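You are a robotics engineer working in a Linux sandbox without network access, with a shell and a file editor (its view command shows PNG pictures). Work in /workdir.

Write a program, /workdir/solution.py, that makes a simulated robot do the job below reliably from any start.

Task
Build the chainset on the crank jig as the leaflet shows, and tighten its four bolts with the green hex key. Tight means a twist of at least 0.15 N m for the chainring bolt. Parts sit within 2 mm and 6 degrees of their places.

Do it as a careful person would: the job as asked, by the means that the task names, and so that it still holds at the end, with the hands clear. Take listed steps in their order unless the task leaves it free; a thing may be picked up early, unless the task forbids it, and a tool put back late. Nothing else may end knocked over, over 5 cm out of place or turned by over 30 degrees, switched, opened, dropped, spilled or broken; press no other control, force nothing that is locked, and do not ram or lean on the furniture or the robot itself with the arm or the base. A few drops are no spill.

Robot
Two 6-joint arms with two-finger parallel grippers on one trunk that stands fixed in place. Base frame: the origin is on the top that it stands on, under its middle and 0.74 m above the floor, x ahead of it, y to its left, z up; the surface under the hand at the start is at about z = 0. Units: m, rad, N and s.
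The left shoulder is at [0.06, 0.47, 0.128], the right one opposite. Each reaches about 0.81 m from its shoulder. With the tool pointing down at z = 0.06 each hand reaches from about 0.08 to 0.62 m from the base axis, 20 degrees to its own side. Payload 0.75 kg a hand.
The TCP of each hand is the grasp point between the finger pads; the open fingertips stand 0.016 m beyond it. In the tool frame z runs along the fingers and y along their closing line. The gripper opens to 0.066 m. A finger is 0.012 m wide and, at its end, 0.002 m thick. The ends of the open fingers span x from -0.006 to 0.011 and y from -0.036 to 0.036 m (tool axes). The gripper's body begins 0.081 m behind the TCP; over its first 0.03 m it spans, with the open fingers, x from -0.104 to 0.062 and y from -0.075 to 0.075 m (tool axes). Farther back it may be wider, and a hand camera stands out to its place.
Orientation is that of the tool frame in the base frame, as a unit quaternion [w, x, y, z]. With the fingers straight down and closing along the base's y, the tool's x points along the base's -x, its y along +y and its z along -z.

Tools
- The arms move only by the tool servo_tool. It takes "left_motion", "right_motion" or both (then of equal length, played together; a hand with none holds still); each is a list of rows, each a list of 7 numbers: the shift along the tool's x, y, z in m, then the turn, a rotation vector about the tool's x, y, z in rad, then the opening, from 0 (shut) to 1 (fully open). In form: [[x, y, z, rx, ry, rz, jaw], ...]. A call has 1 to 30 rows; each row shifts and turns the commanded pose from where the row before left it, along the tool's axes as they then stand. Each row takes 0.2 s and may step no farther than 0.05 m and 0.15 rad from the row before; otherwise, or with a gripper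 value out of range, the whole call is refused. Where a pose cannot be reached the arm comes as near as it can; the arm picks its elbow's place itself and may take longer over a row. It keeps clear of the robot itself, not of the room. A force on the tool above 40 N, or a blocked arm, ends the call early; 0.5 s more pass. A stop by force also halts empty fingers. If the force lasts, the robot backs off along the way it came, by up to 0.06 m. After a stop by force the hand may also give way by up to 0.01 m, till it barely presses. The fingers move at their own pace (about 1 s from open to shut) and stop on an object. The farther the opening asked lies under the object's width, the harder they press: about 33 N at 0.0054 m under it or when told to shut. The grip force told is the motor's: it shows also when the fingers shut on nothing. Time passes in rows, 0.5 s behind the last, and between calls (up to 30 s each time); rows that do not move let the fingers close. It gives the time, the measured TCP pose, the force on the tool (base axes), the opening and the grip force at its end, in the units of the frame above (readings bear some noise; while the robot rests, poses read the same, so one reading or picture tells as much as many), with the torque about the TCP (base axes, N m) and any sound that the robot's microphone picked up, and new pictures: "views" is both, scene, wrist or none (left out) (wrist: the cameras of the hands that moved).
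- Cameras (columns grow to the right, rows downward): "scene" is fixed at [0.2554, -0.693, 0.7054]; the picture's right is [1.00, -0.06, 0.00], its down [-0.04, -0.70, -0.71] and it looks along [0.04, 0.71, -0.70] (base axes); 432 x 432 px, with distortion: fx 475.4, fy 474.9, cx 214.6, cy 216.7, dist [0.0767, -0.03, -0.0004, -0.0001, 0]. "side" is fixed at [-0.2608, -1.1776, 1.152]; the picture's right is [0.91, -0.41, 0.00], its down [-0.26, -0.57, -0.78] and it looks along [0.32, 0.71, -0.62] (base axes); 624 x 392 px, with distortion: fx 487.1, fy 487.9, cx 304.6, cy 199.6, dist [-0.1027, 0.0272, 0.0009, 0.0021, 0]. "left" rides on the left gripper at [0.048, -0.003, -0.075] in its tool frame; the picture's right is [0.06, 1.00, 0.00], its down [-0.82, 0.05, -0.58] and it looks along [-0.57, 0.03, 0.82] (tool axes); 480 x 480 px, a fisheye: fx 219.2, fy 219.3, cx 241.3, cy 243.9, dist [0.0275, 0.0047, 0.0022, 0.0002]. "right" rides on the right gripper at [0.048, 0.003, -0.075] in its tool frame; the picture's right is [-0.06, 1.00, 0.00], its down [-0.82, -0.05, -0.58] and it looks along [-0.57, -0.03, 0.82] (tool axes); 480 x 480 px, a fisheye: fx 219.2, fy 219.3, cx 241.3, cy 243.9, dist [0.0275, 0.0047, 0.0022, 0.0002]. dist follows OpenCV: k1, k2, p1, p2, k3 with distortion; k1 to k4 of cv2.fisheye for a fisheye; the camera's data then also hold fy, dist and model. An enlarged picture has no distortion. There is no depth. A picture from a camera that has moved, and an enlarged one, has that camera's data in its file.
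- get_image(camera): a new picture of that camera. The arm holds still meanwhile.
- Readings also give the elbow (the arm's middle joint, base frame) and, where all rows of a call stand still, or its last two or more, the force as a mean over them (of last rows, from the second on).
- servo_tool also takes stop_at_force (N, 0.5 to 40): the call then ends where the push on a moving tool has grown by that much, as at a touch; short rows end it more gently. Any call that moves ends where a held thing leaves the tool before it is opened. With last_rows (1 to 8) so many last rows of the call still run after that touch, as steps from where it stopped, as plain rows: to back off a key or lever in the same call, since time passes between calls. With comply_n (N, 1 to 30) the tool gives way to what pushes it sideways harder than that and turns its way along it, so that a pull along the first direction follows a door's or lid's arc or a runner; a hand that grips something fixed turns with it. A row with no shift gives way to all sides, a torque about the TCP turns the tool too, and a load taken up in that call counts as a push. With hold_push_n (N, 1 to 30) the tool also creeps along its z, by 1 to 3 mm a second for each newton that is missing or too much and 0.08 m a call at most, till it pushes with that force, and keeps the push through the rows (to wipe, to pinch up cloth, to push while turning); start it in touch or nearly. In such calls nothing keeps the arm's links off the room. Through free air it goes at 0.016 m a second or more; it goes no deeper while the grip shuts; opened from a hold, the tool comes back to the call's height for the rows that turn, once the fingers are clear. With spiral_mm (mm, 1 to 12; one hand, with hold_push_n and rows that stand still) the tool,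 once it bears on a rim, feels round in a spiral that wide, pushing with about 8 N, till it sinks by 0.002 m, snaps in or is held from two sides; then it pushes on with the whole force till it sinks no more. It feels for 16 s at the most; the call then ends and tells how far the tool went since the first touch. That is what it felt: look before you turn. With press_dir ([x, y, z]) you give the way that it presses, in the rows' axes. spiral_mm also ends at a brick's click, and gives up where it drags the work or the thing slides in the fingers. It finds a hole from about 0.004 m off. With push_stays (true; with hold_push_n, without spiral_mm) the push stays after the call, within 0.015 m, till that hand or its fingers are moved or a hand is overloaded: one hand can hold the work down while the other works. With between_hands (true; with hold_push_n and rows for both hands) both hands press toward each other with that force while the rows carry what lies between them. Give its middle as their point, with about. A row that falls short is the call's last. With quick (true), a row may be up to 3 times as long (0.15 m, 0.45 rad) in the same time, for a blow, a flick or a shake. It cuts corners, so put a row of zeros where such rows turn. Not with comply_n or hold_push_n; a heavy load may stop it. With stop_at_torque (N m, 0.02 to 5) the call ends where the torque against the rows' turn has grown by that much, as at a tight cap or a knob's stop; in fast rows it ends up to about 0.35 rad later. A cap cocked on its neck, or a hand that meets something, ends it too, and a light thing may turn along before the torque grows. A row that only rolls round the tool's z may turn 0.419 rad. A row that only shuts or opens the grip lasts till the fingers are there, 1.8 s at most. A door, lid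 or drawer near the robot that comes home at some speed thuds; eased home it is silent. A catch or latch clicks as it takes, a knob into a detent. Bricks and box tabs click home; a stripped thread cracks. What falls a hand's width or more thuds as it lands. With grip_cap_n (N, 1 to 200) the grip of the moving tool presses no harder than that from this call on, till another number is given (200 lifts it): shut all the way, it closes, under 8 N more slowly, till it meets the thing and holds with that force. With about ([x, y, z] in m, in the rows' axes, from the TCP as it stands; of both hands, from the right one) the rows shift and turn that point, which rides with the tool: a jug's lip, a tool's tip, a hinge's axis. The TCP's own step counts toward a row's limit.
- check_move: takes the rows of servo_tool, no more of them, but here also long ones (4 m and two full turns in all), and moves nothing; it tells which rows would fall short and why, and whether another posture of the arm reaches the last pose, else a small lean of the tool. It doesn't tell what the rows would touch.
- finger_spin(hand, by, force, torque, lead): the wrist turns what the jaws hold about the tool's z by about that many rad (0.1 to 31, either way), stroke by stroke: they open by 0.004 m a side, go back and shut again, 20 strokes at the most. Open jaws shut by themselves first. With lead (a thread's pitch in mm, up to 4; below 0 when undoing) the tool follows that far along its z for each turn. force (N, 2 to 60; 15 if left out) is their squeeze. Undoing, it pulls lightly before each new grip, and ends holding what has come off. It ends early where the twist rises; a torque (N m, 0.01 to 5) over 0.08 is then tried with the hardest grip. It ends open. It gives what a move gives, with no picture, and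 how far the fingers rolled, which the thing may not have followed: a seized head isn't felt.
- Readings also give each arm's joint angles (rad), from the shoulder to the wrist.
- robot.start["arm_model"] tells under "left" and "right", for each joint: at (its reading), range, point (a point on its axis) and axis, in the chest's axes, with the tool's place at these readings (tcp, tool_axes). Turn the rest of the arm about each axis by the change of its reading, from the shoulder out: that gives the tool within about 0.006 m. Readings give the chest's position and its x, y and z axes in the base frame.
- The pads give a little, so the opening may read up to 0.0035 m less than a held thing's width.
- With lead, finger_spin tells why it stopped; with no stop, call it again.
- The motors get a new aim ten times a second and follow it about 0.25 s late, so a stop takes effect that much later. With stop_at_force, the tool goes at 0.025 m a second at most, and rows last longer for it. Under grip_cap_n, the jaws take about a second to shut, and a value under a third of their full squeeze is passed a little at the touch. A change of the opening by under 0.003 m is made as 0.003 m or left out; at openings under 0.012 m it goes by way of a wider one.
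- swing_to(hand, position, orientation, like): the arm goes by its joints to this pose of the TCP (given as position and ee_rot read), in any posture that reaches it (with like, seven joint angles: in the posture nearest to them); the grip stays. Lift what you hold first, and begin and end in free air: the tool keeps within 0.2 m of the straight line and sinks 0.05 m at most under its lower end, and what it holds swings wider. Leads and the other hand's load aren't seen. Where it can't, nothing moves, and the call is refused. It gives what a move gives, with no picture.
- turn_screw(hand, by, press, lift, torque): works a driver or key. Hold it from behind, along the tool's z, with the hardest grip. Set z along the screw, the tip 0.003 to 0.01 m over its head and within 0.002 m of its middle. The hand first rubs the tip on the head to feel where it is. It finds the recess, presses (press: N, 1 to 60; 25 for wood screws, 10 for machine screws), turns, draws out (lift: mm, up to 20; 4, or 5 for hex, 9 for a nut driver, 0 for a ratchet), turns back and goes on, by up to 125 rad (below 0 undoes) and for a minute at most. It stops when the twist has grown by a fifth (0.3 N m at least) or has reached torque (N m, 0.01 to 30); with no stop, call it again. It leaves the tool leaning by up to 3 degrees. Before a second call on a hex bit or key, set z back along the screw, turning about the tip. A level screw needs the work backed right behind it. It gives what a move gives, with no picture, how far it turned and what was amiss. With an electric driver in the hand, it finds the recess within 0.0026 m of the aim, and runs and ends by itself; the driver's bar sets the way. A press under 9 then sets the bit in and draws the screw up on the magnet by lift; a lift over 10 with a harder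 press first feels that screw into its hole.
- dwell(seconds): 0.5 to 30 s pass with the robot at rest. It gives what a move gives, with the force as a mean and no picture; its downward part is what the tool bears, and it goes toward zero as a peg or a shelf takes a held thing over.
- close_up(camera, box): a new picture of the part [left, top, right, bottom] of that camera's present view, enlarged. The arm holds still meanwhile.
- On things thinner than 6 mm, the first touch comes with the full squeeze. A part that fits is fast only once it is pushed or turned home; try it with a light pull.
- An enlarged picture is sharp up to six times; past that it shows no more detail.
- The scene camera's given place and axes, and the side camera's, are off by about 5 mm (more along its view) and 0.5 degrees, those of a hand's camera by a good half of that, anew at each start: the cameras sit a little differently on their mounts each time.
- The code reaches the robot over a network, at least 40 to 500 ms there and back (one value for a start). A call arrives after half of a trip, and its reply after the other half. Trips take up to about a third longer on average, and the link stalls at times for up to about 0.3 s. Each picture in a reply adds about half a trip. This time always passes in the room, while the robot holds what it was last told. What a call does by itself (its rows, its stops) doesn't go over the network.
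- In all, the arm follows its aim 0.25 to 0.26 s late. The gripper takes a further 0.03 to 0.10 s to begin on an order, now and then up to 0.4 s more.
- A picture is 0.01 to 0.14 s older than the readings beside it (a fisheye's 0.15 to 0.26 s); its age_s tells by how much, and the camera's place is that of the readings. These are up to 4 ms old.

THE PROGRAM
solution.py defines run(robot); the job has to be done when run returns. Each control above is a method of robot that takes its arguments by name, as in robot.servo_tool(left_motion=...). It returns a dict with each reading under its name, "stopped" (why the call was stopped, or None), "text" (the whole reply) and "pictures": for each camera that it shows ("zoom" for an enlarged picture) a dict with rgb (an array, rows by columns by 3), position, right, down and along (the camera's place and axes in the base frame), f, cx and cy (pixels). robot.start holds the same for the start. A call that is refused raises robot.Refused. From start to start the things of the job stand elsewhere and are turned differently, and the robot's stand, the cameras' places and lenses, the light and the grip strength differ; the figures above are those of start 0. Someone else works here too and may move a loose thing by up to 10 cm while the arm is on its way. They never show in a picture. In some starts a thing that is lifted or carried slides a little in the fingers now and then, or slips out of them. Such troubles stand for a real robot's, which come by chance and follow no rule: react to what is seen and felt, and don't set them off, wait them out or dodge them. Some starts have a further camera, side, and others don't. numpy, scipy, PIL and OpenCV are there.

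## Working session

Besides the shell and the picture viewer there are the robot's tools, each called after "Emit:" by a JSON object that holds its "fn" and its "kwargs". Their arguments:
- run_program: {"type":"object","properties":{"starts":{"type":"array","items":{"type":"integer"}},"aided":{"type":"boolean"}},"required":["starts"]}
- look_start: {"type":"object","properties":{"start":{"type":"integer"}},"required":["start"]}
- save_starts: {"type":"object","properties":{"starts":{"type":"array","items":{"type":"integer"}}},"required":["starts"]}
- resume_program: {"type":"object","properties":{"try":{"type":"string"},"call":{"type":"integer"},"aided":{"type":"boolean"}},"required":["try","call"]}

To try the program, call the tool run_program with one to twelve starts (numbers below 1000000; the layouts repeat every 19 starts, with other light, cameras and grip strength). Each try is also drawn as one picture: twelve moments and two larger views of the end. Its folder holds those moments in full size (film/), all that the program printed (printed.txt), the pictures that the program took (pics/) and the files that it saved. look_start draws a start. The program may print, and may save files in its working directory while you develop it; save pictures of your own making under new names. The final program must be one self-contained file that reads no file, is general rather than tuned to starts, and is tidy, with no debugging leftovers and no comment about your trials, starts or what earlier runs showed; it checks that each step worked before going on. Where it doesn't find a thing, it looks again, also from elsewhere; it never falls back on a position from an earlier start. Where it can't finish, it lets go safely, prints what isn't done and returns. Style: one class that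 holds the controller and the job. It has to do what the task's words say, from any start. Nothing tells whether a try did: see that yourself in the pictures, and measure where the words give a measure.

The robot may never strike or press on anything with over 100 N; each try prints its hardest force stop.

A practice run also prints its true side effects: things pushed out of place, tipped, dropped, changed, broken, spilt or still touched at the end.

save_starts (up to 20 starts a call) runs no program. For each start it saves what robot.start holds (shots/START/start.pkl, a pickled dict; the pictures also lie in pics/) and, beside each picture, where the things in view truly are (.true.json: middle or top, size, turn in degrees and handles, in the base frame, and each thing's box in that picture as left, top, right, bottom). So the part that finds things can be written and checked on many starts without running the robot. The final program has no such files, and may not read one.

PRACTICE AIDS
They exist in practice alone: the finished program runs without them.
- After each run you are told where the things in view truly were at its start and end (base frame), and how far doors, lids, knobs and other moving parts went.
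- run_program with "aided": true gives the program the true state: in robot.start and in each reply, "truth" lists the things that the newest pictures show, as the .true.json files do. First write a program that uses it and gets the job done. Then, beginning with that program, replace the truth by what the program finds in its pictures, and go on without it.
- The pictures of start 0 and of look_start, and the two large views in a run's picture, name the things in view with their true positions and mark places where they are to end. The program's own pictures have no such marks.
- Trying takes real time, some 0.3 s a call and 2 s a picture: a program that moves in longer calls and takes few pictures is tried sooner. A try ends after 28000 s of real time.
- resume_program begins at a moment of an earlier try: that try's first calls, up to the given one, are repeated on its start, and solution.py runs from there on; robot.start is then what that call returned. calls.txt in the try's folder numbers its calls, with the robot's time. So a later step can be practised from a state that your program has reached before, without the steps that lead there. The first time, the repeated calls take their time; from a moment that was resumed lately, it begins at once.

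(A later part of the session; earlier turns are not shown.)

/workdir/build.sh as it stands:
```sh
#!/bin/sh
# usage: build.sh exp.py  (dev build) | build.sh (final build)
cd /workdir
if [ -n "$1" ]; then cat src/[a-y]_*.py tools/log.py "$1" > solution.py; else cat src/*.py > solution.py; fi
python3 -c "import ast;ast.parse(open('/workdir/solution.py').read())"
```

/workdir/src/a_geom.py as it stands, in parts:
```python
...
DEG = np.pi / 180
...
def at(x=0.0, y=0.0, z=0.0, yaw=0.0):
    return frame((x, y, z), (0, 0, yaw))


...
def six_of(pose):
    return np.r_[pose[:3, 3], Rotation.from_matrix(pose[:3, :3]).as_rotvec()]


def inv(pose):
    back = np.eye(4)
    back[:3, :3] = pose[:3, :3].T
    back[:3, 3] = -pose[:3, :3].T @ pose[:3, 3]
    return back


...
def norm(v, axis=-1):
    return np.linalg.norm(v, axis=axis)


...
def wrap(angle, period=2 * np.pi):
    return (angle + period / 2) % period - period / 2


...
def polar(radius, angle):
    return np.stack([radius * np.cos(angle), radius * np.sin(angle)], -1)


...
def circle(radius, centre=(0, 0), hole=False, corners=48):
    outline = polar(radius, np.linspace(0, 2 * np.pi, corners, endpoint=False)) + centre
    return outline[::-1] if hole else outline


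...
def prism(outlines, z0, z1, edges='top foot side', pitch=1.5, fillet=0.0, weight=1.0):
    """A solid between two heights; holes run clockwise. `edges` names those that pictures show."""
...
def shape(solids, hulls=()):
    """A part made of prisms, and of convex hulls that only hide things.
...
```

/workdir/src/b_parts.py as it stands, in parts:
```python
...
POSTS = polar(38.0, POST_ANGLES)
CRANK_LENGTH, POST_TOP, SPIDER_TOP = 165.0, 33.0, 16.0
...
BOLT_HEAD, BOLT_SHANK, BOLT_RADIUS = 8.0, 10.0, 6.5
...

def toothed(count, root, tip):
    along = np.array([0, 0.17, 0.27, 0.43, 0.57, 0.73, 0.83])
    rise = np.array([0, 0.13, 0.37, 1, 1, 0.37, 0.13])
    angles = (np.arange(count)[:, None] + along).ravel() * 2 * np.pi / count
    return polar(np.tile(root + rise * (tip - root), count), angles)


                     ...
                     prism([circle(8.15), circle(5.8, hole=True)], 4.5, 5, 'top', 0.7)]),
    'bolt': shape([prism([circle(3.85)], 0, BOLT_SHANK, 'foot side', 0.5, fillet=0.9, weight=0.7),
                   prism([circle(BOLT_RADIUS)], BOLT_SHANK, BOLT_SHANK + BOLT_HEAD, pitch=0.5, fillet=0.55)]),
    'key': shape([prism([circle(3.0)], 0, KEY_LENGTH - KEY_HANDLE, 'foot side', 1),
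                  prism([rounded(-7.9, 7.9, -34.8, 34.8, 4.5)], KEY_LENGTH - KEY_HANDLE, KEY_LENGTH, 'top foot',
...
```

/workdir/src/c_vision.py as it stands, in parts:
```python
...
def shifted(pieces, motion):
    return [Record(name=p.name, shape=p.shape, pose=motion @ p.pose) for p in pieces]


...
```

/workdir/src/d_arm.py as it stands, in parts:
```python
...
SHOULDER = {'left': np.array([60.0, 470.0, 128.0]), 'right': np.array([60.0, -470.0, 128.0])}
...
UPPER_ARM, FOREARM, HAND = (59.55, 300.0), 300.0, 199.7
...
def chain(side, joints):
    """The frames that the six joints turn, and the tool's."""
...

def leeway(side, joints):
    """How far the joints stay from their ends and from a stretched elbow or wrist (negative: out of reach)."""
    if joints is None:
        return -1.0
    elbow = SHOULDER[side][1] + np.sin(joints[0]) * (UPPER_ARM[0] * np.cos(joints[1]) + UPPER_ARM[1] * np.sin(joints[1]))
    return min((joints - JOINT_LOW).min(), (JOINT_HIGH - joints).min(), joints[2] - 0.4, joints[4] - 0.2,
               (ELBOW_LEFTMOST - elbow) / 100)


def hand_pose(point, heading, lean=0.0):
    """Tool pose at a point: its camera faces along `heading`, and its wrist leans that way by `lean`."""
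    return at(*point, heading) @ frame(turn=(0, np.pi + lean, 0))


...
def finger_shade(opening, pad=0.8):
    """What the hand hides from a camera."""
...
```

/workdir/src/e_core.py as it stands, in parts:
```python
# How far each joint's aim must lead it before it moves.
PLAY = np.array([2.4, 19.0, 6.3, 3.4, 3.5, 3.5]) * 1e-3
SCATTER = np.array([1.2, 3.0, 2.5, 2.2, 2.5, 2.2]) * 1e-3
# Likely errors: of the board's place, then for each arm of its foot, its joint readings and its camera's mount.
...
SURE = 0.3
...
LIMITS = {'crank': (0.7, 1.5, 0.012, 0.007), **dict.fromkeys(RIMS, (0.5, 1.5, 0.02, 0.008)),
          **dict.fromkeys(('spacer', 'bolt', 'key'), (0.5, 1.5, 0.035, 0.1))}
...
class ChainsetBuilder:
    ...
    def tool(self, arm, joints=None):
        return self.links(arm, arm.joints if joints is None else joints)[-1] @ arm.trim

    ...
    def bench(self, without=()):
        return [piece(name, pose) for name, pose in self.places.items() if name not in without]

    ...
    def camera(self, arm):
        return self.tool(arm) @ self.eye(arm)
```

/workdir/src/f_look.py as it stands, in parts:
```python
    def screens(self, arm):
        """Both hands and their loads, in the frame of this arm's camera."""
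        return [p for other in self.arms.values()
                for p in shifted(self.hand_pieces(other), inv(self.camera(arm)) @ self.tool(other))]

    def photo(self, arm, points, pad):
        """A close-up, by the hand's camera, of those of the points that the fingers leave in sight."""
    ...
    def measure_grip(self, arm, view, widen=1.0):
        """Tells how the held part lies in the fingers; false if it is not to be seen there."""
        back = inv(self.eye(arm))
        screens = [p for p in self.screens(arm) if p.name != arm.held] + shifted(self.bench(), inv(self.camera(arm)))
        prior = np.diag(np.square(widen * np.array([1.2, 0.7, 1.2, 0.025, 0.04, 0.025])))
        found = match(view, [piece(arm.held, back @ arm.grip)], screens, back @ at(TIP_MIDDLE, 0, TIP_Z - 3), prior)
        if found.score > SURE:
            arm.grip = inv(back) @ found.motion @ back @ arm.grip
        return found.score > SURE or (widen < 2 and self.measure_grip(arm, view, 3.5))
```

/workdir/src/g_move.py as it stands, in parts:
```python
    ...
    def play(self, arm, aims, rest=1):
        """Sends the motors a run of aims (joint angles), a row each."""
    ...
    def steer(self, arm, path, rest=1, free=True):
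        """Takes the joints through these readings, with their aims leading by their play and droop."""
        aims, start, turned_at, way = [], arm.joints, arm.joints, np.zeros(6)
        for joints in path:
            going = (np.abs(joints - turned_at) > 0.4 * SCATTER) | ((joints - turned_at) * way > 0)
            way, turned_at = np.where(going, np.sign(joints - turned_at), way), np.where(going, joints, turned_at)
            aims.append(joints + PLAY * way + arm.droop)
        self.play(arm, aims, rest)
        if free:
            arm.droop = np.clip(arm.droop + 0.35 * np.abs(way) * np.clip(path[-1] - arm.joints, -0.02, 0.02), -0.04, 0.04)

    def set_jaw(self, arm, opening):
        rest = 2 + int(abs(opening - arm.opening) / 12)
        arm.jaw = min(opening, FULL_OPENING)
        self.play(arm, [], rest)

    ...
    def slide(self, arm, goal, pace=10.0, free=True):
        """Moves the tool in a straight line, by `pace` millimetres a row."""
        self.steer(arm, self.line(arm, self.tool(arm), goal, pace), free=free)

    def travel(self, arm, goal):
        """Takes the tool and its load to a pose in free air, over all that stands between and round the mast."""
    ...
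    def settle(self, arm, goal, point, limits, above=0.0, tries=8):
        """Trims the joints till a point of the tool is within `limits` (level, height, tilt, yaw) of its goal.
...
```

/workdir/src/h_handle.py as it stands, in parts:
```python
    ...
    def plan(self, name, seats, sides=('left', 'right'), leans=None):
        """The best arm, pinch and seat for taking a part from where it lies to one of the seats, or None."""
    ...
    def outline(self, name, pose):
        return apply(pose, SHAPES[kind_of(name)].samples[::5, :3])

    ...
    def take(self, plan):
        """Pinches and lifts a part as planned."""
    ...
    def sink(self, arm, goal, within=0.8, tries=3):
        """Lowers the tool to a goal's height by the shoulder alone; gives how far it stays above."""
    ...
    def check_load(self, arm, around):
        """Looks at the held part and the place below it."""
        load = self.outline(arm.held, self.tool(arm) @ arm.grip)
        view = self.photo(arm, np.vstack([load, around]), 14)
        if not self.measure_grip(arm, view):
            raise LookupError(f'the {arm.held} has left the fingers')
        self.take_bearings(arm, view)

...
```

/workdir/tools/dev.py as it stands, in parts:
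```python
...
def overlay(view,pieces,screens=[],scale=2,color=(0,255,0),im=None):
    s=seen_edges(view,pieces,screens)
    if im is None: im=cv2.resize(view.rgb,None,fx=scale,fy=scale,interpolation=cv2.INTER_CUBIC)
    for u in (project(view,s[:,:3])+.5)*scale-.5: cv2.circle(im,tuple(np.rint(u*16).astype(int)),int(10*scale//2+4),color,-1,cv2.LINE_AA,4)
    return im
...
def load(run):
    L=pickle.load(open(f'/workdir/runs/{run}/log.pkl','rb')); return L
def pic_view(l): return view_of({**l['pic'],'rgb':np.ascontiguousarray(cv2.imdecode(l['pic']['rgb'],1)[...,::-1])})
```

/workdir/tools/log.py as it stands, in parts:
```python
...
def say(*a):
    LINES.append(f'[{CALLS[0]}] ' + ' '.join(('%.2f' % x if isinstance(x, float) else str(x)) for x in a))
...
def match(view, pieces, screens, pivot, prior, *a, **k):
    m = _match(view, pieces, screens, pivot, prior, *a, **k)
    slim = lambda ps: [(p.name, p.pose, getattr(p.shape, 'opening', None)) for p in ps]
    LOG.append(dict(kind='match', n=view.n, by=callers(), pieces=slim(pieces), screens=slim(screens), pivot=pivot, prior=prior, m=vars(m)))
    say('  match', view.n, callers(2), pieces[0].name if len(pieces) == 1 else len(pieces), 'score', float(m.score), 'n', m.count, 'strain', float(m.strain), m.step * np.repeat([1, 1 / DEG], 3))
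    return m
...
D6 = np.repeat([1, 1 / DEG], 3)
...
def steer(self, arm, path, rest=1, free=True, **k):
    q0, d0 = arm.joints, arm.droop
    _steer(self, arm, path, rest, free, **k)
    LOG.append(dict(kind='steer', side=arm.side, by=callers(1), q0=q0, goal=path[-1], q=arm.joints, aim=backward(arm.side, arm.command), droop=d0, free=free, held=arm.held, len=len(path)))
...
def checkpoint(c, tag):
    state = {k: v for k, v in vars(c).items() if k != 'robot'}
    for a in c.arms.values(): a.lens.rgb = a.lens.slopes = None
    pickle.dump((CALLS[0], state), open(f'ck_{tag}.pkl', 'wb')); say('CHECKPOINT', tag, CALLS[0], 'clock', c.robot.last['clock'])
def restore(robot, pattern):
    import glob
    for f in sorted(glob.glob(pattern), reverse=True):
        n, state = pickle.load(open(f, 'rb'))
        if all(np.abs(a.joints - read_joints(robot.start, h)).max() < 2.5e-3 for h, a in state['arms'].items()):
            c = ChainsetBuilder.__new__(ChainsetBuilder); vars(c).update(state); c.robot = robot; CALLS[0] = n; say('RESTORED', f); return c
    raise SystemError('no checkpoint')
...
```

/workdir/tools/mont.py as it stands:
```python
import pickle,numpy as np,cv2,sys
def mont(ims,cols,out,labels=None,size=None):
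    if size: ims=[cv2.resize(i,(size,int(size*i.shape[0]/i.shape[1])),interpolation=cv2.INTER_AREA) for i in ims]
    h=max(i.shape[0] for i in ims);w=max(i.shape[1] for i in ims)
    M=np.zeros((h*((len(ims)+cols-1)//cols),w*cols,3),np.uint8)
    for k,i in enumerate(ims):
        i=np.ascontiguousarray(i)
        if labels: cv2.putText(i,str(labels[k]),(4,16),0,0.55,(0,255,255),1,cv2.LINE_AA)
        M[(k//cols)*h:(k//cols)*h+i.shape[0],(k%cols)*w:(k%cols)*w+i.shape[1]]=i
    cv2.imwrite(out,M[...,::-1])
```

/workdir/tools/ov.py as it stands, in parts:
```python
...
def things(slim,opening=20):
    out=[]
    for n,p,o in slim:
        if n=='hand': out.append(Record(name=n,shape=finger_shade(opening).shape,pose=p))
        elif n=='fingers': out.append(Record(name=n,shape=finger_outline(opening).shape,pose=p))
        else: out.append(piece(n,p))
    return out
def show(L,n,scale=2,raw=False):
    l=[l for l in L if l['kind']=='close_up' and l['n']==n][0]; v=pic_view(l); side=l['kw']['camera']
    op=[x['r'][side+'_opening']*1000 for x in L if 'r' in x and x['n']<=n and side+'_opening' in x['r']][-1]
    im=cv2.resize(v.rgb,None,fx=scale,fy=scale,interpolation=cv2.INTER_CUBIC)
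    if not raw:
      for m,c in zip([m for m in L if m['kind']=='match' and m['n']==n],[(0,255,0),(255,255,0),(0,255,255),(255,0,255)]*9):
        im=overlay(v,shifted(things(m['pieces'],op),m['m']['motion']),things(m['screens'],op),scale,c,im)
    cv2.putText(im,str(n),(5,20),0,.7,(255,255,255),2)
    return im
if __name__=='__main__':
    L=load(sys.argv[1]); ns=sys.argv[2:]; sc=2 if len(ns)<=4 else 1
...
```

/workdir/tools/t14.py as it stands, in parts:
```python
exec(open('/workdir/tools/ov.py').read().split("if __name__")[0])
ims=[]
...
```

View /workdir/pics/ov.png

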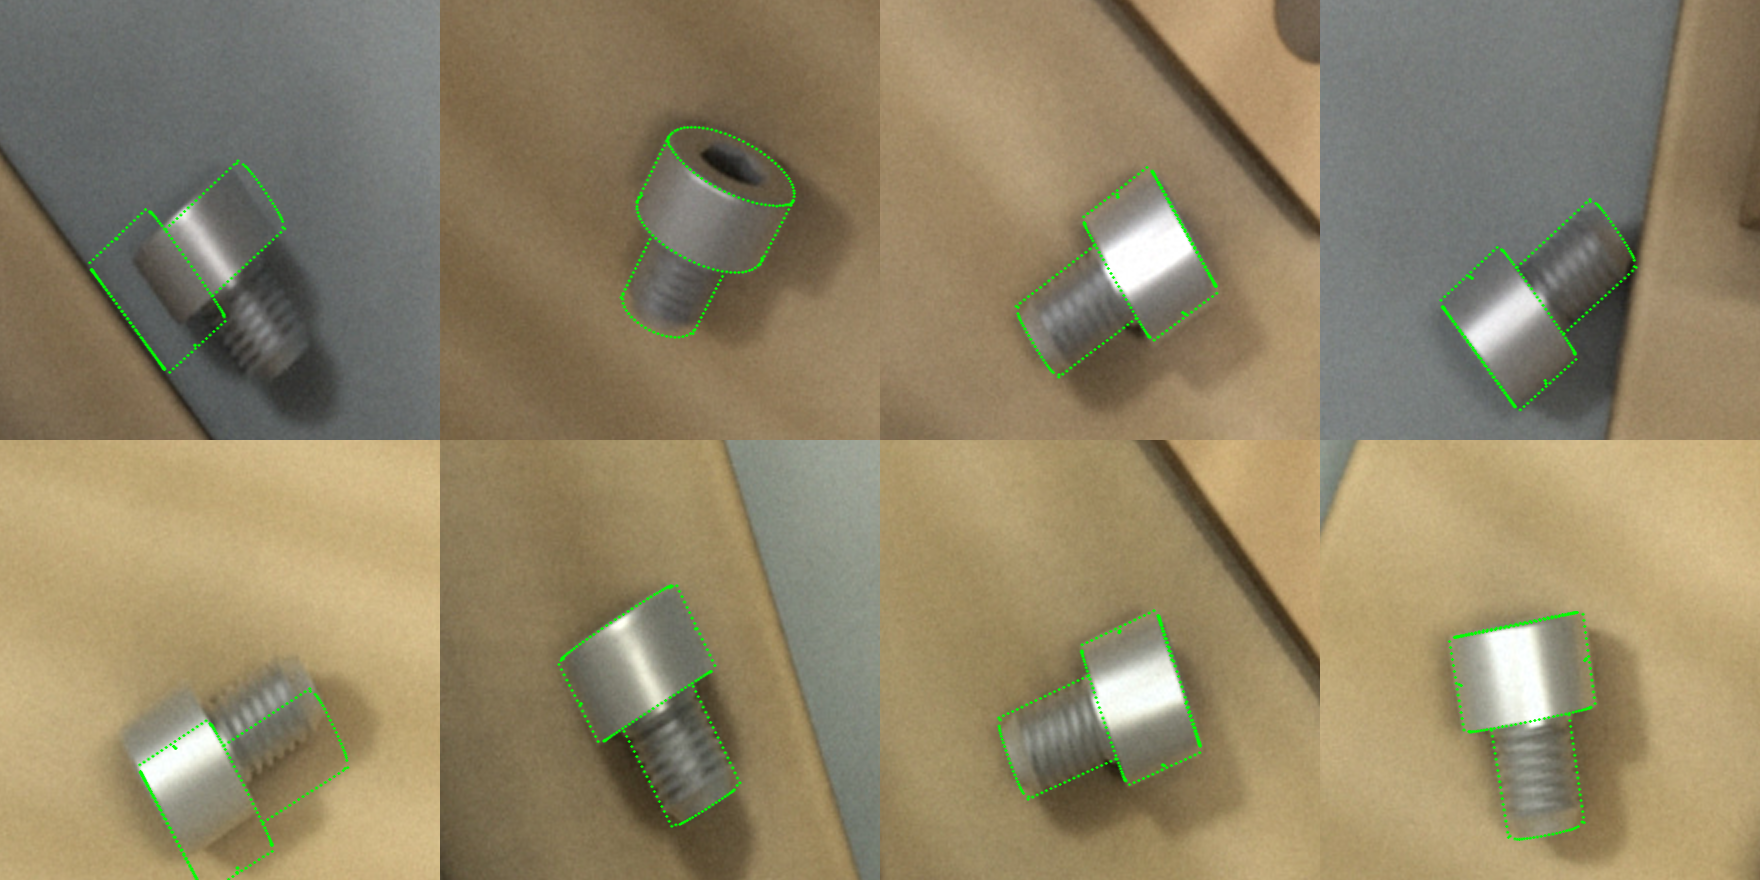

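```bash
cd /workdir && python3 - <<'E'
import re
p='src/e_core.py'; s=open(p).read()
s=s.replace("""# How far each joint's aim must lead it before it moves.
PLAY = np.array([2.4, 19.0, 6.3, 3.4, 3.5, 3.5]) * 1e-3
""","")
open(p,'w').write(s)
p='src/d_arm.py'; s=open(p).read()
s=s.replace('''def hand_pose(point''','''def lead(joints, way):
    """How far the motors' aims lie from joints that are moving each way: by their friction, and by their sag."""
    lever = elbow_reach(joints) + 0.5 * FOREARM * np.sin(joints[1] + joints[2])
    return 1e-3 * (np.array([2.4, 8.2 + 0.0385 * lever, 7.3, 3.4, 3.8, 3.5]) * way - [0, 6.2 + 0.0535 * lever, 6, 0, 0, 0])


def hand_pose(point''')
s=s.replace('''def leeway(side''','''def elbow_reach(joints):
    return UPPER_ARM[0] * np.cos(joints[1]) + UPPER_ARM[1] * np.sin(joints[1])


def leeway(side''')
s=s.replace("np.sin(joints[0]) * (UPPER_ARM[0] * np.cos(joints[1]) + UPPER_ARM[1] * np.sin(joints[1]))","np.sin(joints[0]) * elbow_reach(joints)")
open(p,'w').write(s)
p='src/g_move.py'; s=open(p).read()
s=s.replace("joints + PLAY * way + arm.droop","joints + lead(joints, way) + arm.droop")
open(p,'w').write(s)
E
cat > tools/t15.py <<'E'
exec(open('/workdir/tools/dev.py').read())
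R=[]
for i,run in enumerate(sys.argv[1:]):
    for l in load(run):
        if l['kind']=='steer' and l['by'] in('settle','slide') and l['free'] and l['aim'] is not None:
            q=l['q']; F=chain(l['side'],q); rad=[(f[:3,3]-SHOULDER[l['side']])@np.r_[polar(1,q[0]),0] for f in F]
            R.append(np.r_[i*2+(l['side']=='right'),rad[2],rad[4]-rad[2],rad[6]-rad[4],wrap(l['aim']-q)*1e3,(q-l['q0'])*1e3,(l['goal']-l['q0'])*1e3,lead(q,np.sign(q-l['q0']))*1e3])
R=np.array(R)
for j in range(6):
    e,d,w=R[:,4+j]-R[:,22+j],R[:,10+j],R[:,16+j]
    for s in (1,-1):
        k=(s*d>2)&(s*w>2); A=np.c_[np.ones(k.sum()),R[k,1:4]/100]; x=np.linalg.lstsq(A,R[k,4+j],rcond=None)[0]
        print(j,s,k.sum(),'res %.1f sd %.1f'%(e[k].mean(),e[k].std()),x,'sd %.1f'%(R[k,4+j]-A@x).std(),np.array([e[k&(R[:,0]==a)].mean() for a in np.unique(R[k,0])]).round(0))
E
python3 tools/t15.py 009_start0 009_start1 009_start2 009_start3 010_start0 010_start3 010_start5
```

```text
0 1 65 res -0.3 sd 2.2 [-3.71  0.44  1.74 -0.86] sd 2.1 [ 1.  1. -3. -0. -0. -1. -1.  2. -2.  1. -0. -1.  0.]
0 -1 63 res -1.0 sd 2.6 [ 1.39  1.84 -2.97  0.69] sd 2.5 [ 1. -2. -4. -2.  0. -4. -2.  1. -1.  0.  0. -1.  1.]
1 1 158 res 0.1 sd 4.5 [ 5.28 -0.64 -2.61 -1.03] sd 4.4 [-3.  6. -2.  0.  1.  2. -2. -1.  1.  1. -2. -0. -2.  0.]
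1 -1 248 res 0.5 sd 5.5 [-27.73  -9.54   0.13  -6.74] sd 4.6 [-3.  9. -3.  3.  1.  2. -4.  3. -4.  4. -2.  3. -7. -5.]
2 1 239 res 0.0 sd 6.4 [ 92.13  12.81 -41.21   8.98] sd 5.6 [-4. -6. -1. -1. -2.  1.  2.  0.  0. -1.  1.  0. -2.  8.]
2 -1 183 res -1.0 sd 7.6 [ 8.07  2.16 -9.51 -1.11] sd 7.4 [ -7. -12.   0.   2.  -7.   0.   2.   0.  -0.   2.  -5.   3.   1.   8.]
3 1 179 res -0.7 sd 3.0 [-22.14  -3.65  11.36  -2.26] sd 2.8 [ 1. -2. -1. -0. -0. -3.  0.  2. -1. -1. -4. -0.  1. -2.]
3 -1 150 res 1.2 sd 3.0 [-15.88  -2.69   6.71  -1.62] sd 2.9 [ 3.  1.  2.  3.  2. -1. -0.  3.  1. -0. -1.  1.  3. -1.]
4 1 190 res 0.6 sd 5.2 [-6.44 -1.89  5.12 -0.86] sd 5.2 [ 7.  6. -2.  0.  1. -1. -2. -1.  1. -1.  5. -2. -2. -4.]
4 -1 314 res 0.3 sd 5.1 [-56.3   -8.15  24.44  -5.16] sd 4.7 [ 7.  2. -2.  0.  1. -1. -2.  3. -1. -1. -1. -1.  2. -1.]
5 1 200 res -0.9 sd 3.5 [-1.74  2.17 -0.17 -1.65] sd 3.3 [-1. -1. -1. -1. -3. -2. -3.  2. -3. -0. -2. -1. -3.  1.]
5 -1 193 res 0.5 sd 3.7 [ 4.05  1.61 -3.64 -0.02] sd 3.7 [ 1. -3. -1.  2.  1.  0. -1.  3. -2. -0.  2. -1.  1.  3.]
```

```bash
cd /workdir && cp exp.py tools/exp_stack.py && cat > exp.py <<'E'
def body(robot):
    global SURE
    c=restore(robot,'/workdir/runs/010_*/ck_bolts.pkl'); SURE=0.12
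    for a in c.arms.values(): a.droop=np.zeros(6)
    hub=c.places['crank']
    for name,post,leans in (('bolt1',0,(45,-45)),('bolt2',3,(-45,45)),('bolt3',1,(-45,45))):
        seats=[(hub@at(*POSTS[post],POST_TOP,y*DEG),0) for y in range(0,360,10)]
        p=None
        for lean in leans:
            p=p or c.plan(name,seats,leans=(lean,))
        if not p: continue
        c.take(p); arm=p.arm; mouth=p.seat
        c.travel(arm, at(z=14) @ mouth @ inv(arm.grip))
        c.check_load(arm, c.outline(name, at(z=-15)@mouth))
        c.slide(arm, at(z=4) @ mouth @ inv(arm.grip), 5)
        c.check_load(arm, c.outline(name, at(z=-15)@mouth))
        goal = mouth @ inv(arm.grip)
        c.settle(arm, goal, arm.grip[:3,3], LIMITS['bolt'], above=3)
        c.play(arm,[],1); checkpoint(c,name)
        for z in (-1,-4,-9):
            c.sink(arm, at(z=z) @ goal, .5, 1)
            c.check_load(arm, c.outline(name, at(z=-15)@mouth))
            say('SUNK', six_of(inv(mouth) @ c.tool(arm) @ arm.grip) * D6, robot.last[arm.side+'_contact_force'], [l for l in robot.last['text'].split('\n') if 'sound' in l or 'heard' in l])
        c.steer(arm,[arm.joints],free=False)
        c.places[name]=c.tool(arm)@arm.grip; arm.held=None
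        c.set_jaw(arm,20); c.photo(arm,mouth[:3,3],25)
        c.slide(arm, at(z=25)@c.tool(arm)@at(z=-20), 6); c.photo(arm,mouth[:3,3],25)
        c.play(arm,[],1); checkpoint(c,name+'in')
E
./build.sh exp.py
```

```text
(no output)
```

Emit:
{"fn": "resume_program", "kwargs": {"try": "010_start0", "call": 252}}

```text
start 0: the program ran to its end; ended at 419 s after 31 calls; force stops 0; side effects: none; picture: runs/011_start0/film.png
truly, at the start (base frame, m): crank arm middle [0.458, 0.05, 0.037], turned -84.0 degrees; chain guard middle [0.402, 0.306, 0.028], turned -84.0 degrees; big chainring middle [0.457, -0.181, 0.026], turned -84.0 degrees; small chainring middle [0.241, 0.249, 0.026], turned -84.0 degrees; chainring spacer middle [0.318, -0.165, 0.023], turned -84.0 degrees; chainring spacer middle [0.322, -0.201, 0.023], turned -84.0 degrees; chainring spacer middle [0.325, -0.236, 0.023], turned -84.0 degrees; chainring spacer middle [0.329, -0.272, 0.023], turned -84.0 degrees; chainring bolt middle [0.212, -0.196, 0.006], turned -174.0 degrees; chainring bolt middle [0.4, -0.004, 0.018], turned 112.0 degrees; chainring bolt middle [0.285, -0.167, 0.018], turned 81.0 degrees; chainring bolt middle [0.413, -0.339, 0.006], turned -126.0 degrees; chainset board middle [0.359, 0.036, 0.024], turned -84.0 degrees; crank jig middle [0.289, -0.012, 0.032], turned -84.0 degrees; hex key middle [0.385, -0.309, 0.064], turned 6.0 degrees; chainset leaflet middle [0.642, 0.051, 0.133], turned -83.0 degrees
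truly, at the end (base frame, m): crank arm middle [0.289, -0.008, 0.055], turned -84.0 degrees; chain guard middle [0.281, 0.062, 0.058], turned -84.0 degrees; big chainring middle [0.281, 0.062, 0.063], turned -84.0 degrees; small chainring middle [0.281, 0.062, 0.071], turned -84.0 degrees; chainring spacer middle [0.305, 0.092, 0.067], turned 62.0 degrees; chainring spacer middle [0.251, 0.086, 0.067], turned 48.0 degrees; chainring spacer middle [0.31, 0.039, 0.067], turned 47.0 degrees; chainring spacer middle [0.257, 0.033, 0.067], turned 11.0 degrees; chainring bolt middle [0.212, -0.196, 0.006], turned -174.0 degrees; chainring bolt middle [0.4, -0.004, 0.018], turned 112.0 degrees; chainring bolt middle [0.285, -0.167, 0.018], turned 81.0 degrees; chainring bolt middle [0.347, 0.053, 0.018], turned 147.0 degrees; crank jig middle [0.289, -0.012, 0.032], turned -84.0 degrees; chainset board middle [0.359, 0.035, 0.024], turned -84.0 degrees; chainset leaflet middle [0.642, 0.051, 0.133], turned -83.0 degrees; hex key middle [0.385, -0.309, 0.064], turned 6.0 degrees
real 82
```

```bash
cd /workdir && cat runs/011_start0/trace.txt | cut -c1-220
```

```text
[252] RESTORED /workdir/runs/010_start0/ck_bolts.pkl
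[252] PLAN bolt1 None
[252] PLAN bolt1 None
[252] PLAN bolt2 None
[252] PLAN bolt2 None
[252] PLAN bolt3 ('right', 'cost 2.75', 'w', 13, 'gap', 2.5, 'drop', 0, 'lean -45', 'origin', array([-6.45,  0.  , 23.58]), 'seat yaw 90')
[255]   match 255 take_bearings<check_place 13 score 0.69 n 90 strain 2.25 [ 0.96  1.37  1.01  0.04 -0.08  0.13]
[255]   match 255 measure<check_place bolt3 score 0.39 n 180 strain 1.97 [ 1.4   0.62  0.69  0.66 -0.72  0.79]
[257]   match 257 take_bearings<check_place 13 score 0.65 n 33 strain 1.20 [ 0.53  0.19 -0.4  -0.11 -0.06  0.19]
[257]   match 257 measure<check_place bolt3 score 0.47 n 169 strain 1.77 [-0.74 -0.76 -0.46 -0.57  0.26 -1.29]
[261]   settle right True 3 [0.17 2.61 8.14]
[262]   sink right 1 [ 1.33  0.08 -0.31]
[263]   jaw right 0 -> 11.80 F 33.30
[267]   match 267 measure_grip<check_load bolt3 score 0.55 n 92 strain 3.64 [ 0.56  0.79 -0.83  1.26 -7.18  1.21]
[267]   match 267 take_bearings<check_load 13 score 0.53 n 270 strain 3.24 [-1.08  0.58 -0.49  0.5   0.53  0.19]
[269]   match 269 measure_grip<check_load bolt3 score 0.60 n 75 strain 2.27 [-1.33 -0.03  2.31 -0.34 -0.92 -0.21]
[269]   match 269 take_bearings<check_load 13 score 0.52 n 352 strain 1.91 [-0.17 -0.31  0.72 -0.42 -0.05 -0.05]
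[270]   settle right True 1 [-0.63  0.2   2.64]
[271] CHECKPOINT bolt3 271 clock 408.70
[272]   sink right 1 [-1.69  0.28  0.31]
[273]   match 273 measure_grip<check_load bolt3 score 0.47 n 102 strain 3.37 [ 2.62  0.1  -2.27  0.19 -3.73  0.81]
[273]   match 273 take_bearings<check_load 13 score 0.54 n 321 strain 4.60 [ 0.01 -2.41 -0.95 -0.66  0.47 -0.02]
[273] SUNK [-2.05  2.86  1.48  1.23  3.97 -0.75] [0.5, -1.0, 1.3] []
[274]   sink right 1 [-2.82 -0.6   2.15]
[275]   match 275 measure_grip<check_load bolt3 score 0.51 n 102 strain 0.27 [ 0.03 -0.   -0.02  0.14  0.03  0.36]
[275]   match 275 take_bearings<check_load 13 score 0.58 n 341 strain 1.20 [ 0.08 -0.5  -0.34 -0.22 -0.06  0.09]
[275] SUNK [-1.87  3.22  1.29  1.49  3.65 -0.74] [-1.7, -5.2, 3.3] []
[276]   sink right 1 [-3.57  0.56  5.59]
[277]   match 277 measure_grip<check_load bolt3 score 0.48 n 102 strain 0.17 [ 0.03  0.   -0.04 -0.24  0.04  0.03]
[277]   match 277 take_bearings<check_load 13 score 0.56 n 356 strain 9.86 [-2.47 -4.06  1.72 -1.64  0.95 -0.27]
[277] SUNK [-2.04  3.24  1.78  2.14  1.82 -0.87] [-0.7, -2.1, 5.0] []
[279]   jaw right 20 -> 19.80 F 0.10
[283] CHECKPOINT bolt3in 283 clock 419.10
```

```bash
cd /workdir && python3 tools/ov.py 011_start0 255 257 267 269 273r 277r 280r 282r
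```

```text
(no output)
```

View /workdir/pics/ov.png

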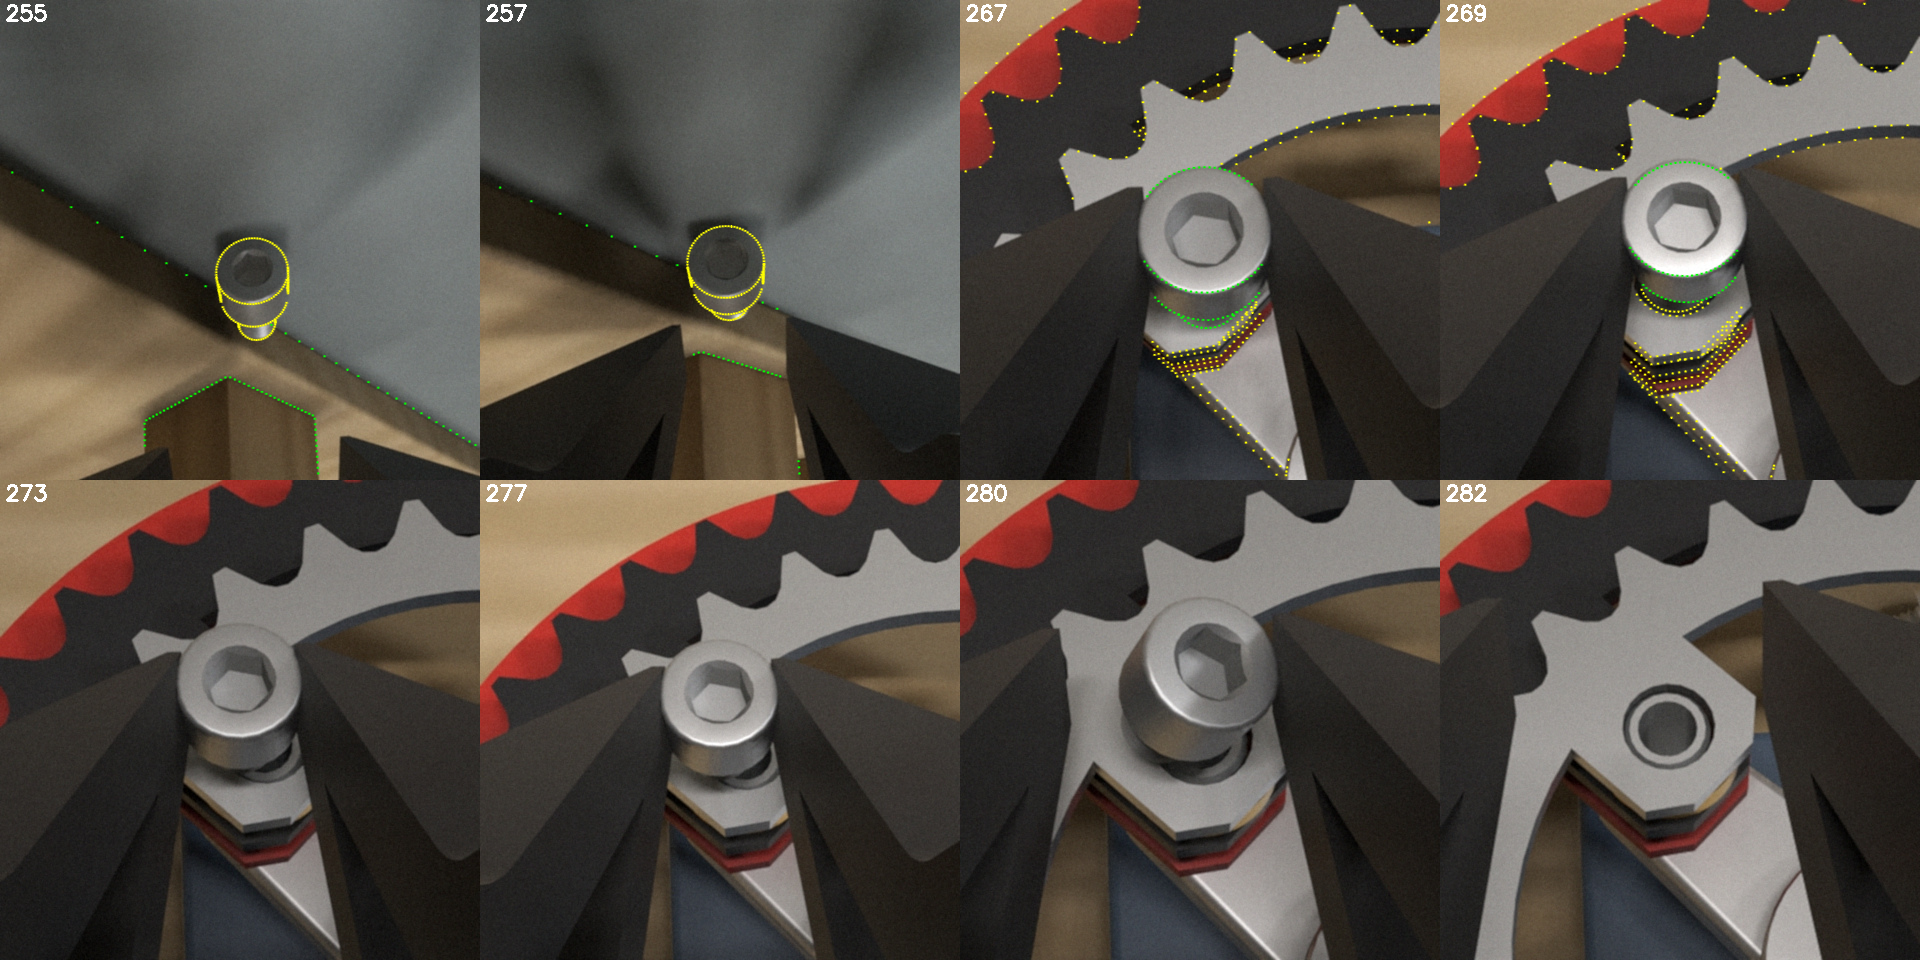

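```bash
cd /workdir && python3 tools/ov.py 011_start0 273 267r
```

```text
(no output)
```

View /workdir/pics/ov.png

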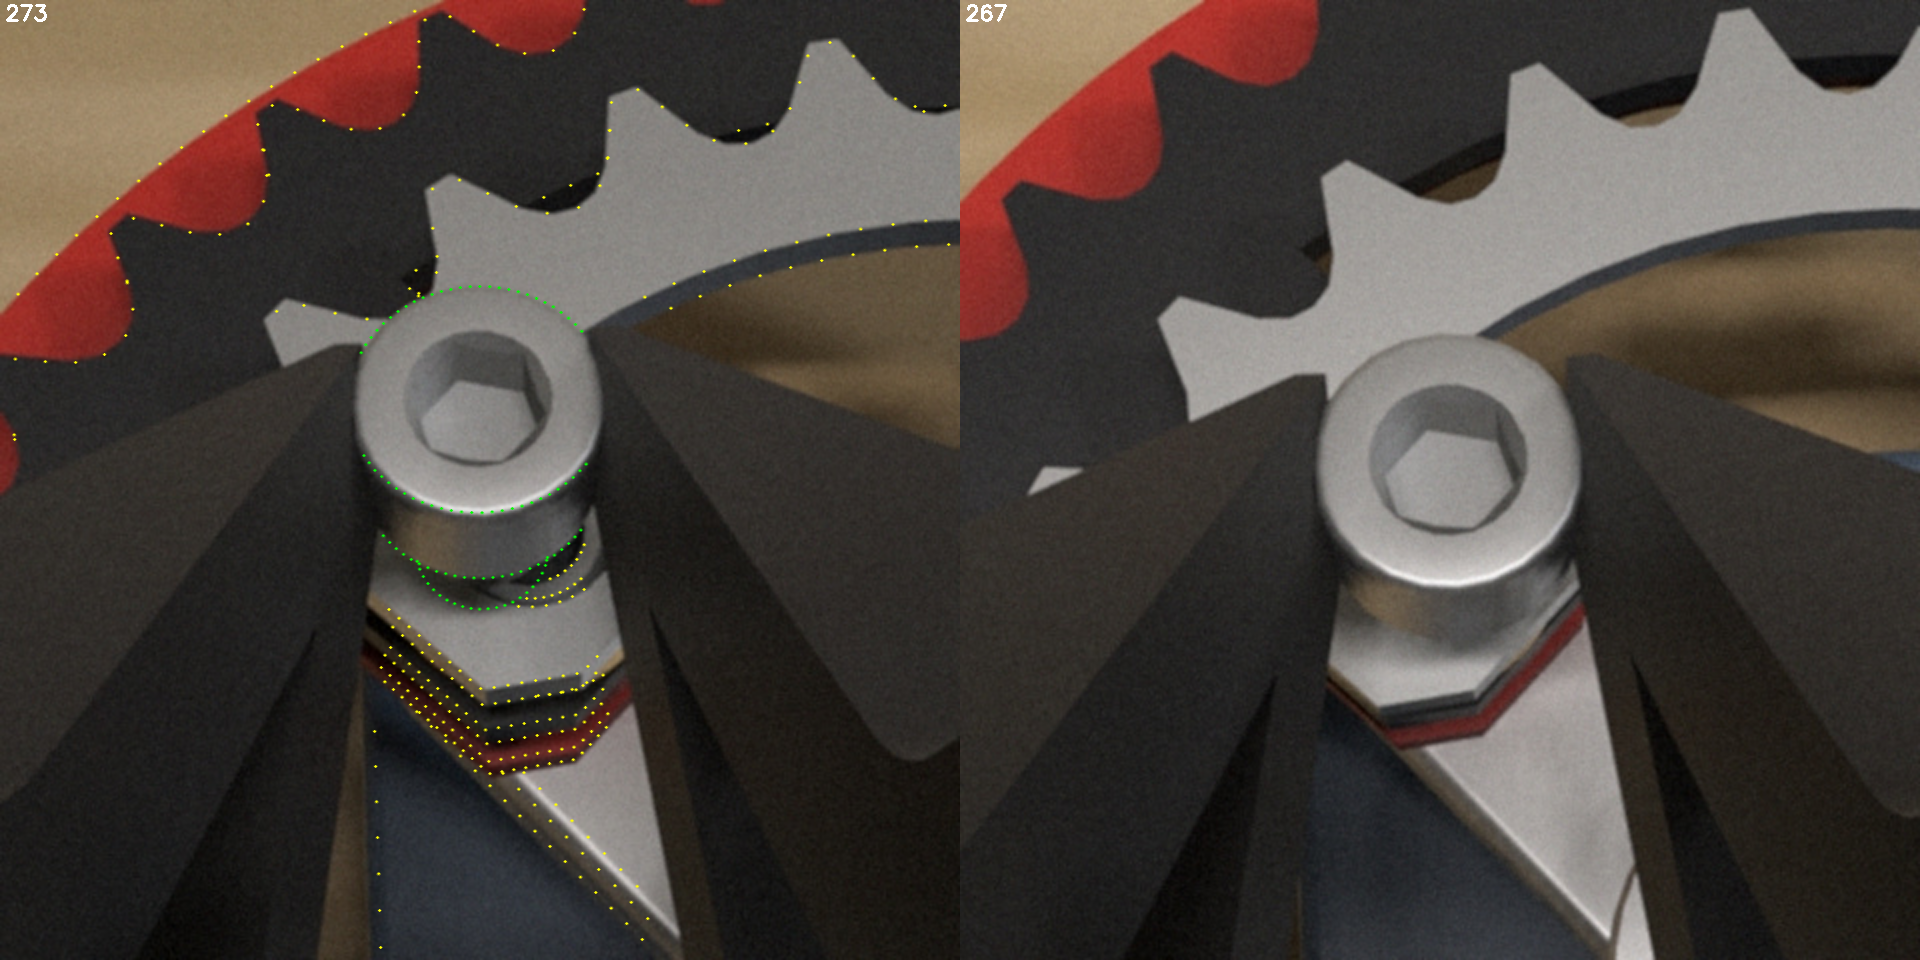

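```bash
cd /workdir && python3 - <<'E'
p='src/b_parts.py'; s=open(p).read()
a=s.index("    'bolt': shape("); b=s.index("    'key': shape(")
s=s[:a]+"    'bolt': bolt_shape(),\n"+s[b:]
s=s.replace('''def toothed(''','''def bolt_shape():
    top = BOLT_SHANK + BOLT_HEAD
    return shape([prism([circle(2.85)], 0, 1.2, 'foot', 0.5, weight=0.7),
                  prism([circle(3.8)], 1.2, BOLT_SHANK, 'foot side', 0.5, fillet=0.6, weight=0.5),
                  prism([circle(BOLT_RADIUS), circle(4.5, hole=True)], BOLT_SHANK, top, pitch=0.5, fillet=0.6),
                  prism([circle(5.2), circle(3.85, hole=True)], top - 4, top, 'top', 0.5),
                  prism([circle(5.2)], BOLT_SHANK, top - 4, '')])


def toothed(''')
open(p,'w').write(s)
E
cat > tools/t16.py <<'E'
exec(open('/workdir/tools/ov.py').read().split("if __name__")[0])
run=sys.argv[1]; L=load(run); ims=[]
for n in map(int,sys.argv[2:]):
    l=[l for l in L if l['kind']=='close_up' and l['n']==n][0]; v=pic_view(l); side=l['kw']['camera']
    op=[x['r'][side+'_opening']*1000 for x in L if 'r' in x and x['n']<=n and side+'_opening' in x['r']][-1]
    m=[m for m in L if m['kind']=='match' and m['n']==n and len(m['pieces'])==1][0]
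    r=match(v,things(m['pieces']),things(m['screens'],op),m['pivot'],m['prior'])
    P=shifted(things(m['pieces']),r.motion)
    print(n,'%.2f'%r.score,r.count,'tip',P[0].pose[:3,3],'axis',P[0].pose[:3,2]/DEG,'sd',np.sqrt(np.diag(r.cov))*np.repeat([1,57],3))
    ims.append(overlay(v,P,things(m['screens'],op),1))
while len(ims)%4: ims.append(ims[0]*0)
cv2.imwrite('pics/ov.png',np.vstack([np.hstack(ims[i:i+4]) for i in range(0,len(ims),4)])[...,::-1])
E
python3 tools/t16.py 011_start0 255 257 267 269 273 275 277
```

```text
255 0.44 187 tip [  0.24 -50.76 123.27] axis [ -3.21 -10.28 -56.28] sd [0.16 0.17 0.18 0.46 0.51 0.31]
257 0.50 176 tip [ -1.61 -29.63 120.81] axis [ -0.19 -10.11 -56.4 ] sd [0.16 0.17 0.13 0.5  0.54 0.37]
267 0.52 106 tip [  0.19 -12.59 114.65] axis [ -1.49 -12.96 -55.79] sd [0.08 0.02 0.17 0.99 0.28 0.96]
269 0.65 104 tip [  0.31 -12.35 116.72] axis [ -1.89 -14.64 -55.36] sd [0.08 0.02 0.16 1.05 0.25 0.88]
273 0.45 117 tip [  0.11 -12.36 113.81] axis [ -1.45 -17.55 -54.52] sd [0.08 0.03 0.16 1.08 0.25 0.86]
275 0.50 116 tip [  0.16 -12.37 113.75] axis [ -1.6  -17.53 -54.52] sd [0.08 0.03 0.16 1.11 0.26 0.82]
277 0.47 116 tip [  0.03 -12.35 113.78] axis [ -1.15 -17.63 -54.5 ] sd [0.08 0.03 0.17 1.11 0.28 0.84]
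```

View /workdir/pics/ov.png

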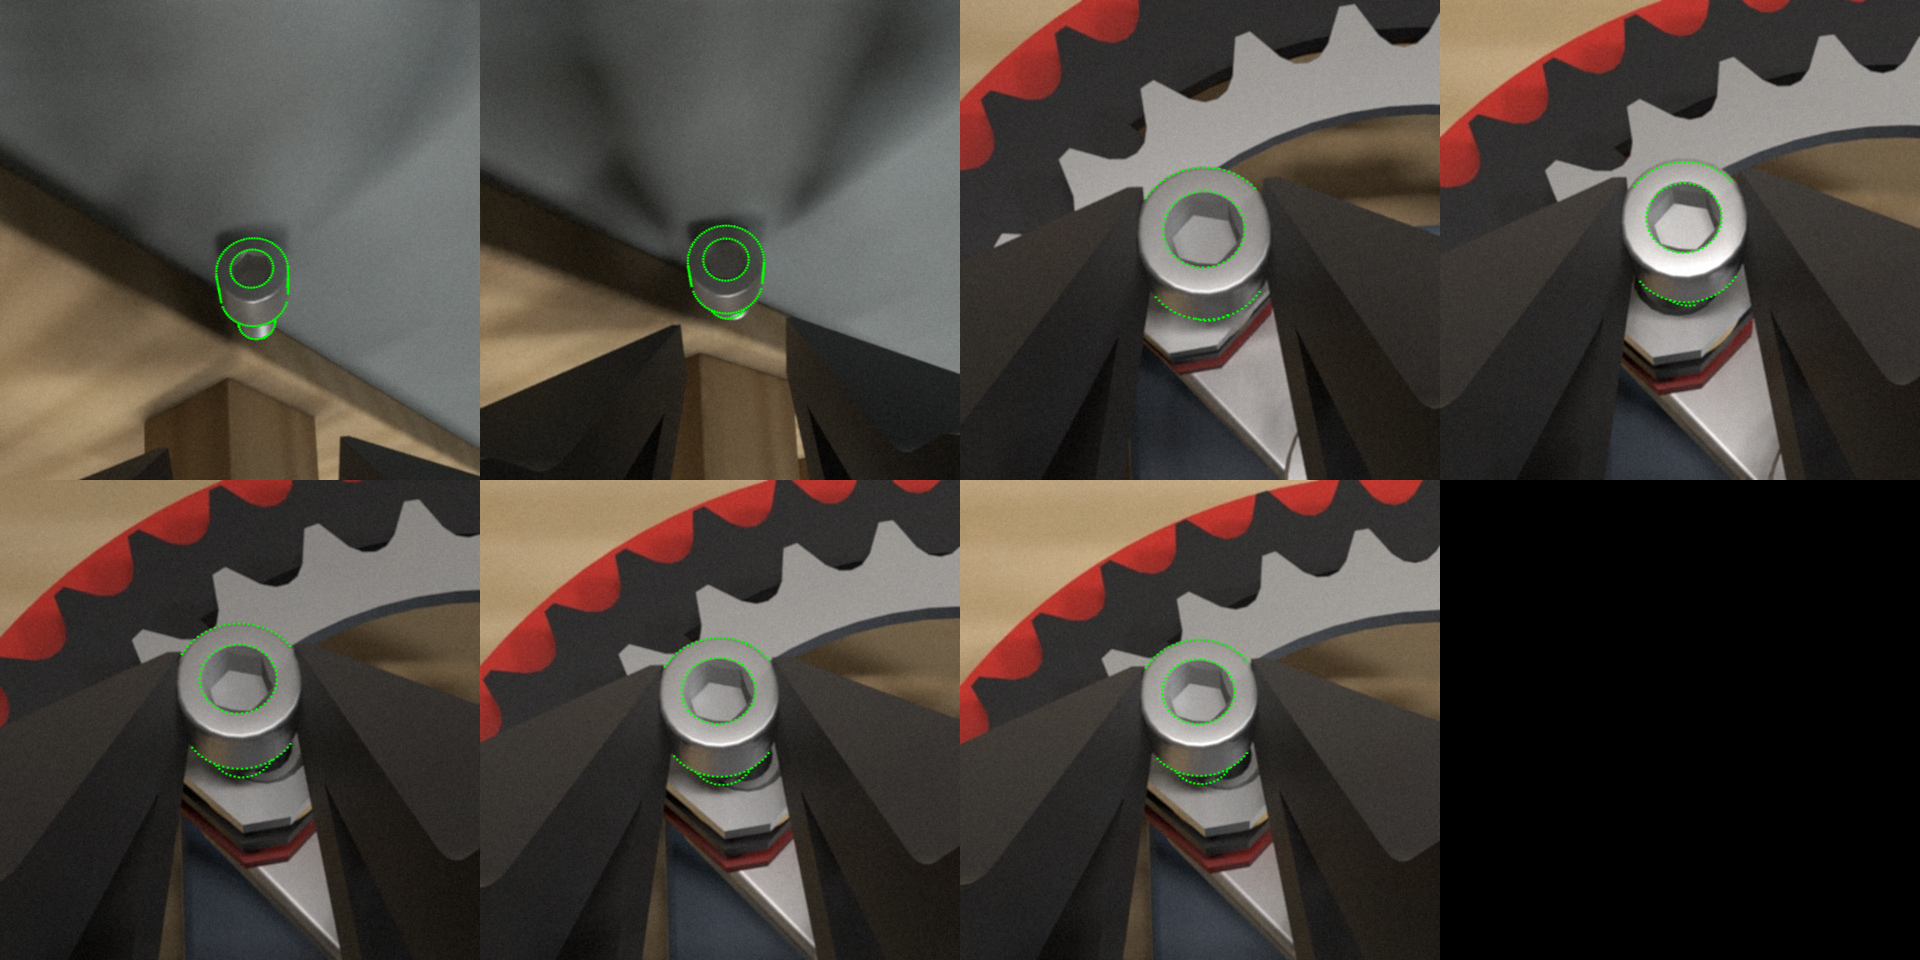

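```bash
cd /workdir && python3 - <<'E'
p='src/e_core.py'; s=open(p).read()
s=s.replace("""        screens = [p for p in self.screens(arm) if p.name != arm.held] + shifted(self.bench(), inv(self.camera(arm)))
""","""        screens = shifted([finger_shade(arm.opening + 2.5)], back) + shifted(self.bench(), inv(self.camera(arm)))
""")
open(p,'w').write(s)
E
cat > exp.py <<'E'
def body(robot):
    global SURE
    c=restore(robot,'/workdir/runs/011_*/ck_bolt3.pkl'); SURE=0.12
    arm=c.arms['right']; name='bolt3'; mouth=c.places['crank']@at(*POSTS[1],POST_TOP,90*DEG)
    def look(tag):
        c.check_load(arm, c.outline(name, at(z=-15)@mouth)); e=six_of(inv(mouth) @ c.tool(arm) @ arm.grip)
        say(tag, e * D6, robot.last[arm.side+'_contact_force']); return e
    for k in range(6):
        look('OVER')
        goal = mouth @ inv(arm.grip)
        c.settle(arm, goal, arm.grip[:3,3], LIMITS['bolt'], above=3.5, tries=4)
        look('SETTLED')
        c.sink(arm, at(z=-3) @ goal, .5, 1)
        e=look('SUNK')
        if norm(e[:2])<.9: break
        c.sink(arm, at(z=4) @ goal, .5, 1)
    c.play(arm,[],1); checkpoint(c,'down'); print(robot.last['text'][:1500])
    c.places[name]=c.tool(arm)@arm.grip; arm.held=None
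    c.set_jaw(arm,24); c.photo(arm,mouth[:3,3],25)
    c.slide(arm, at(z=25)@c.tool(arm)@at(z=-20), 6); c.photo(arm,mouth[:3,3],25)
    c.play(arm,[],1); checkpoint(c,name+'in')
E
./build.sh exp.py
```

```text
(no output)
```

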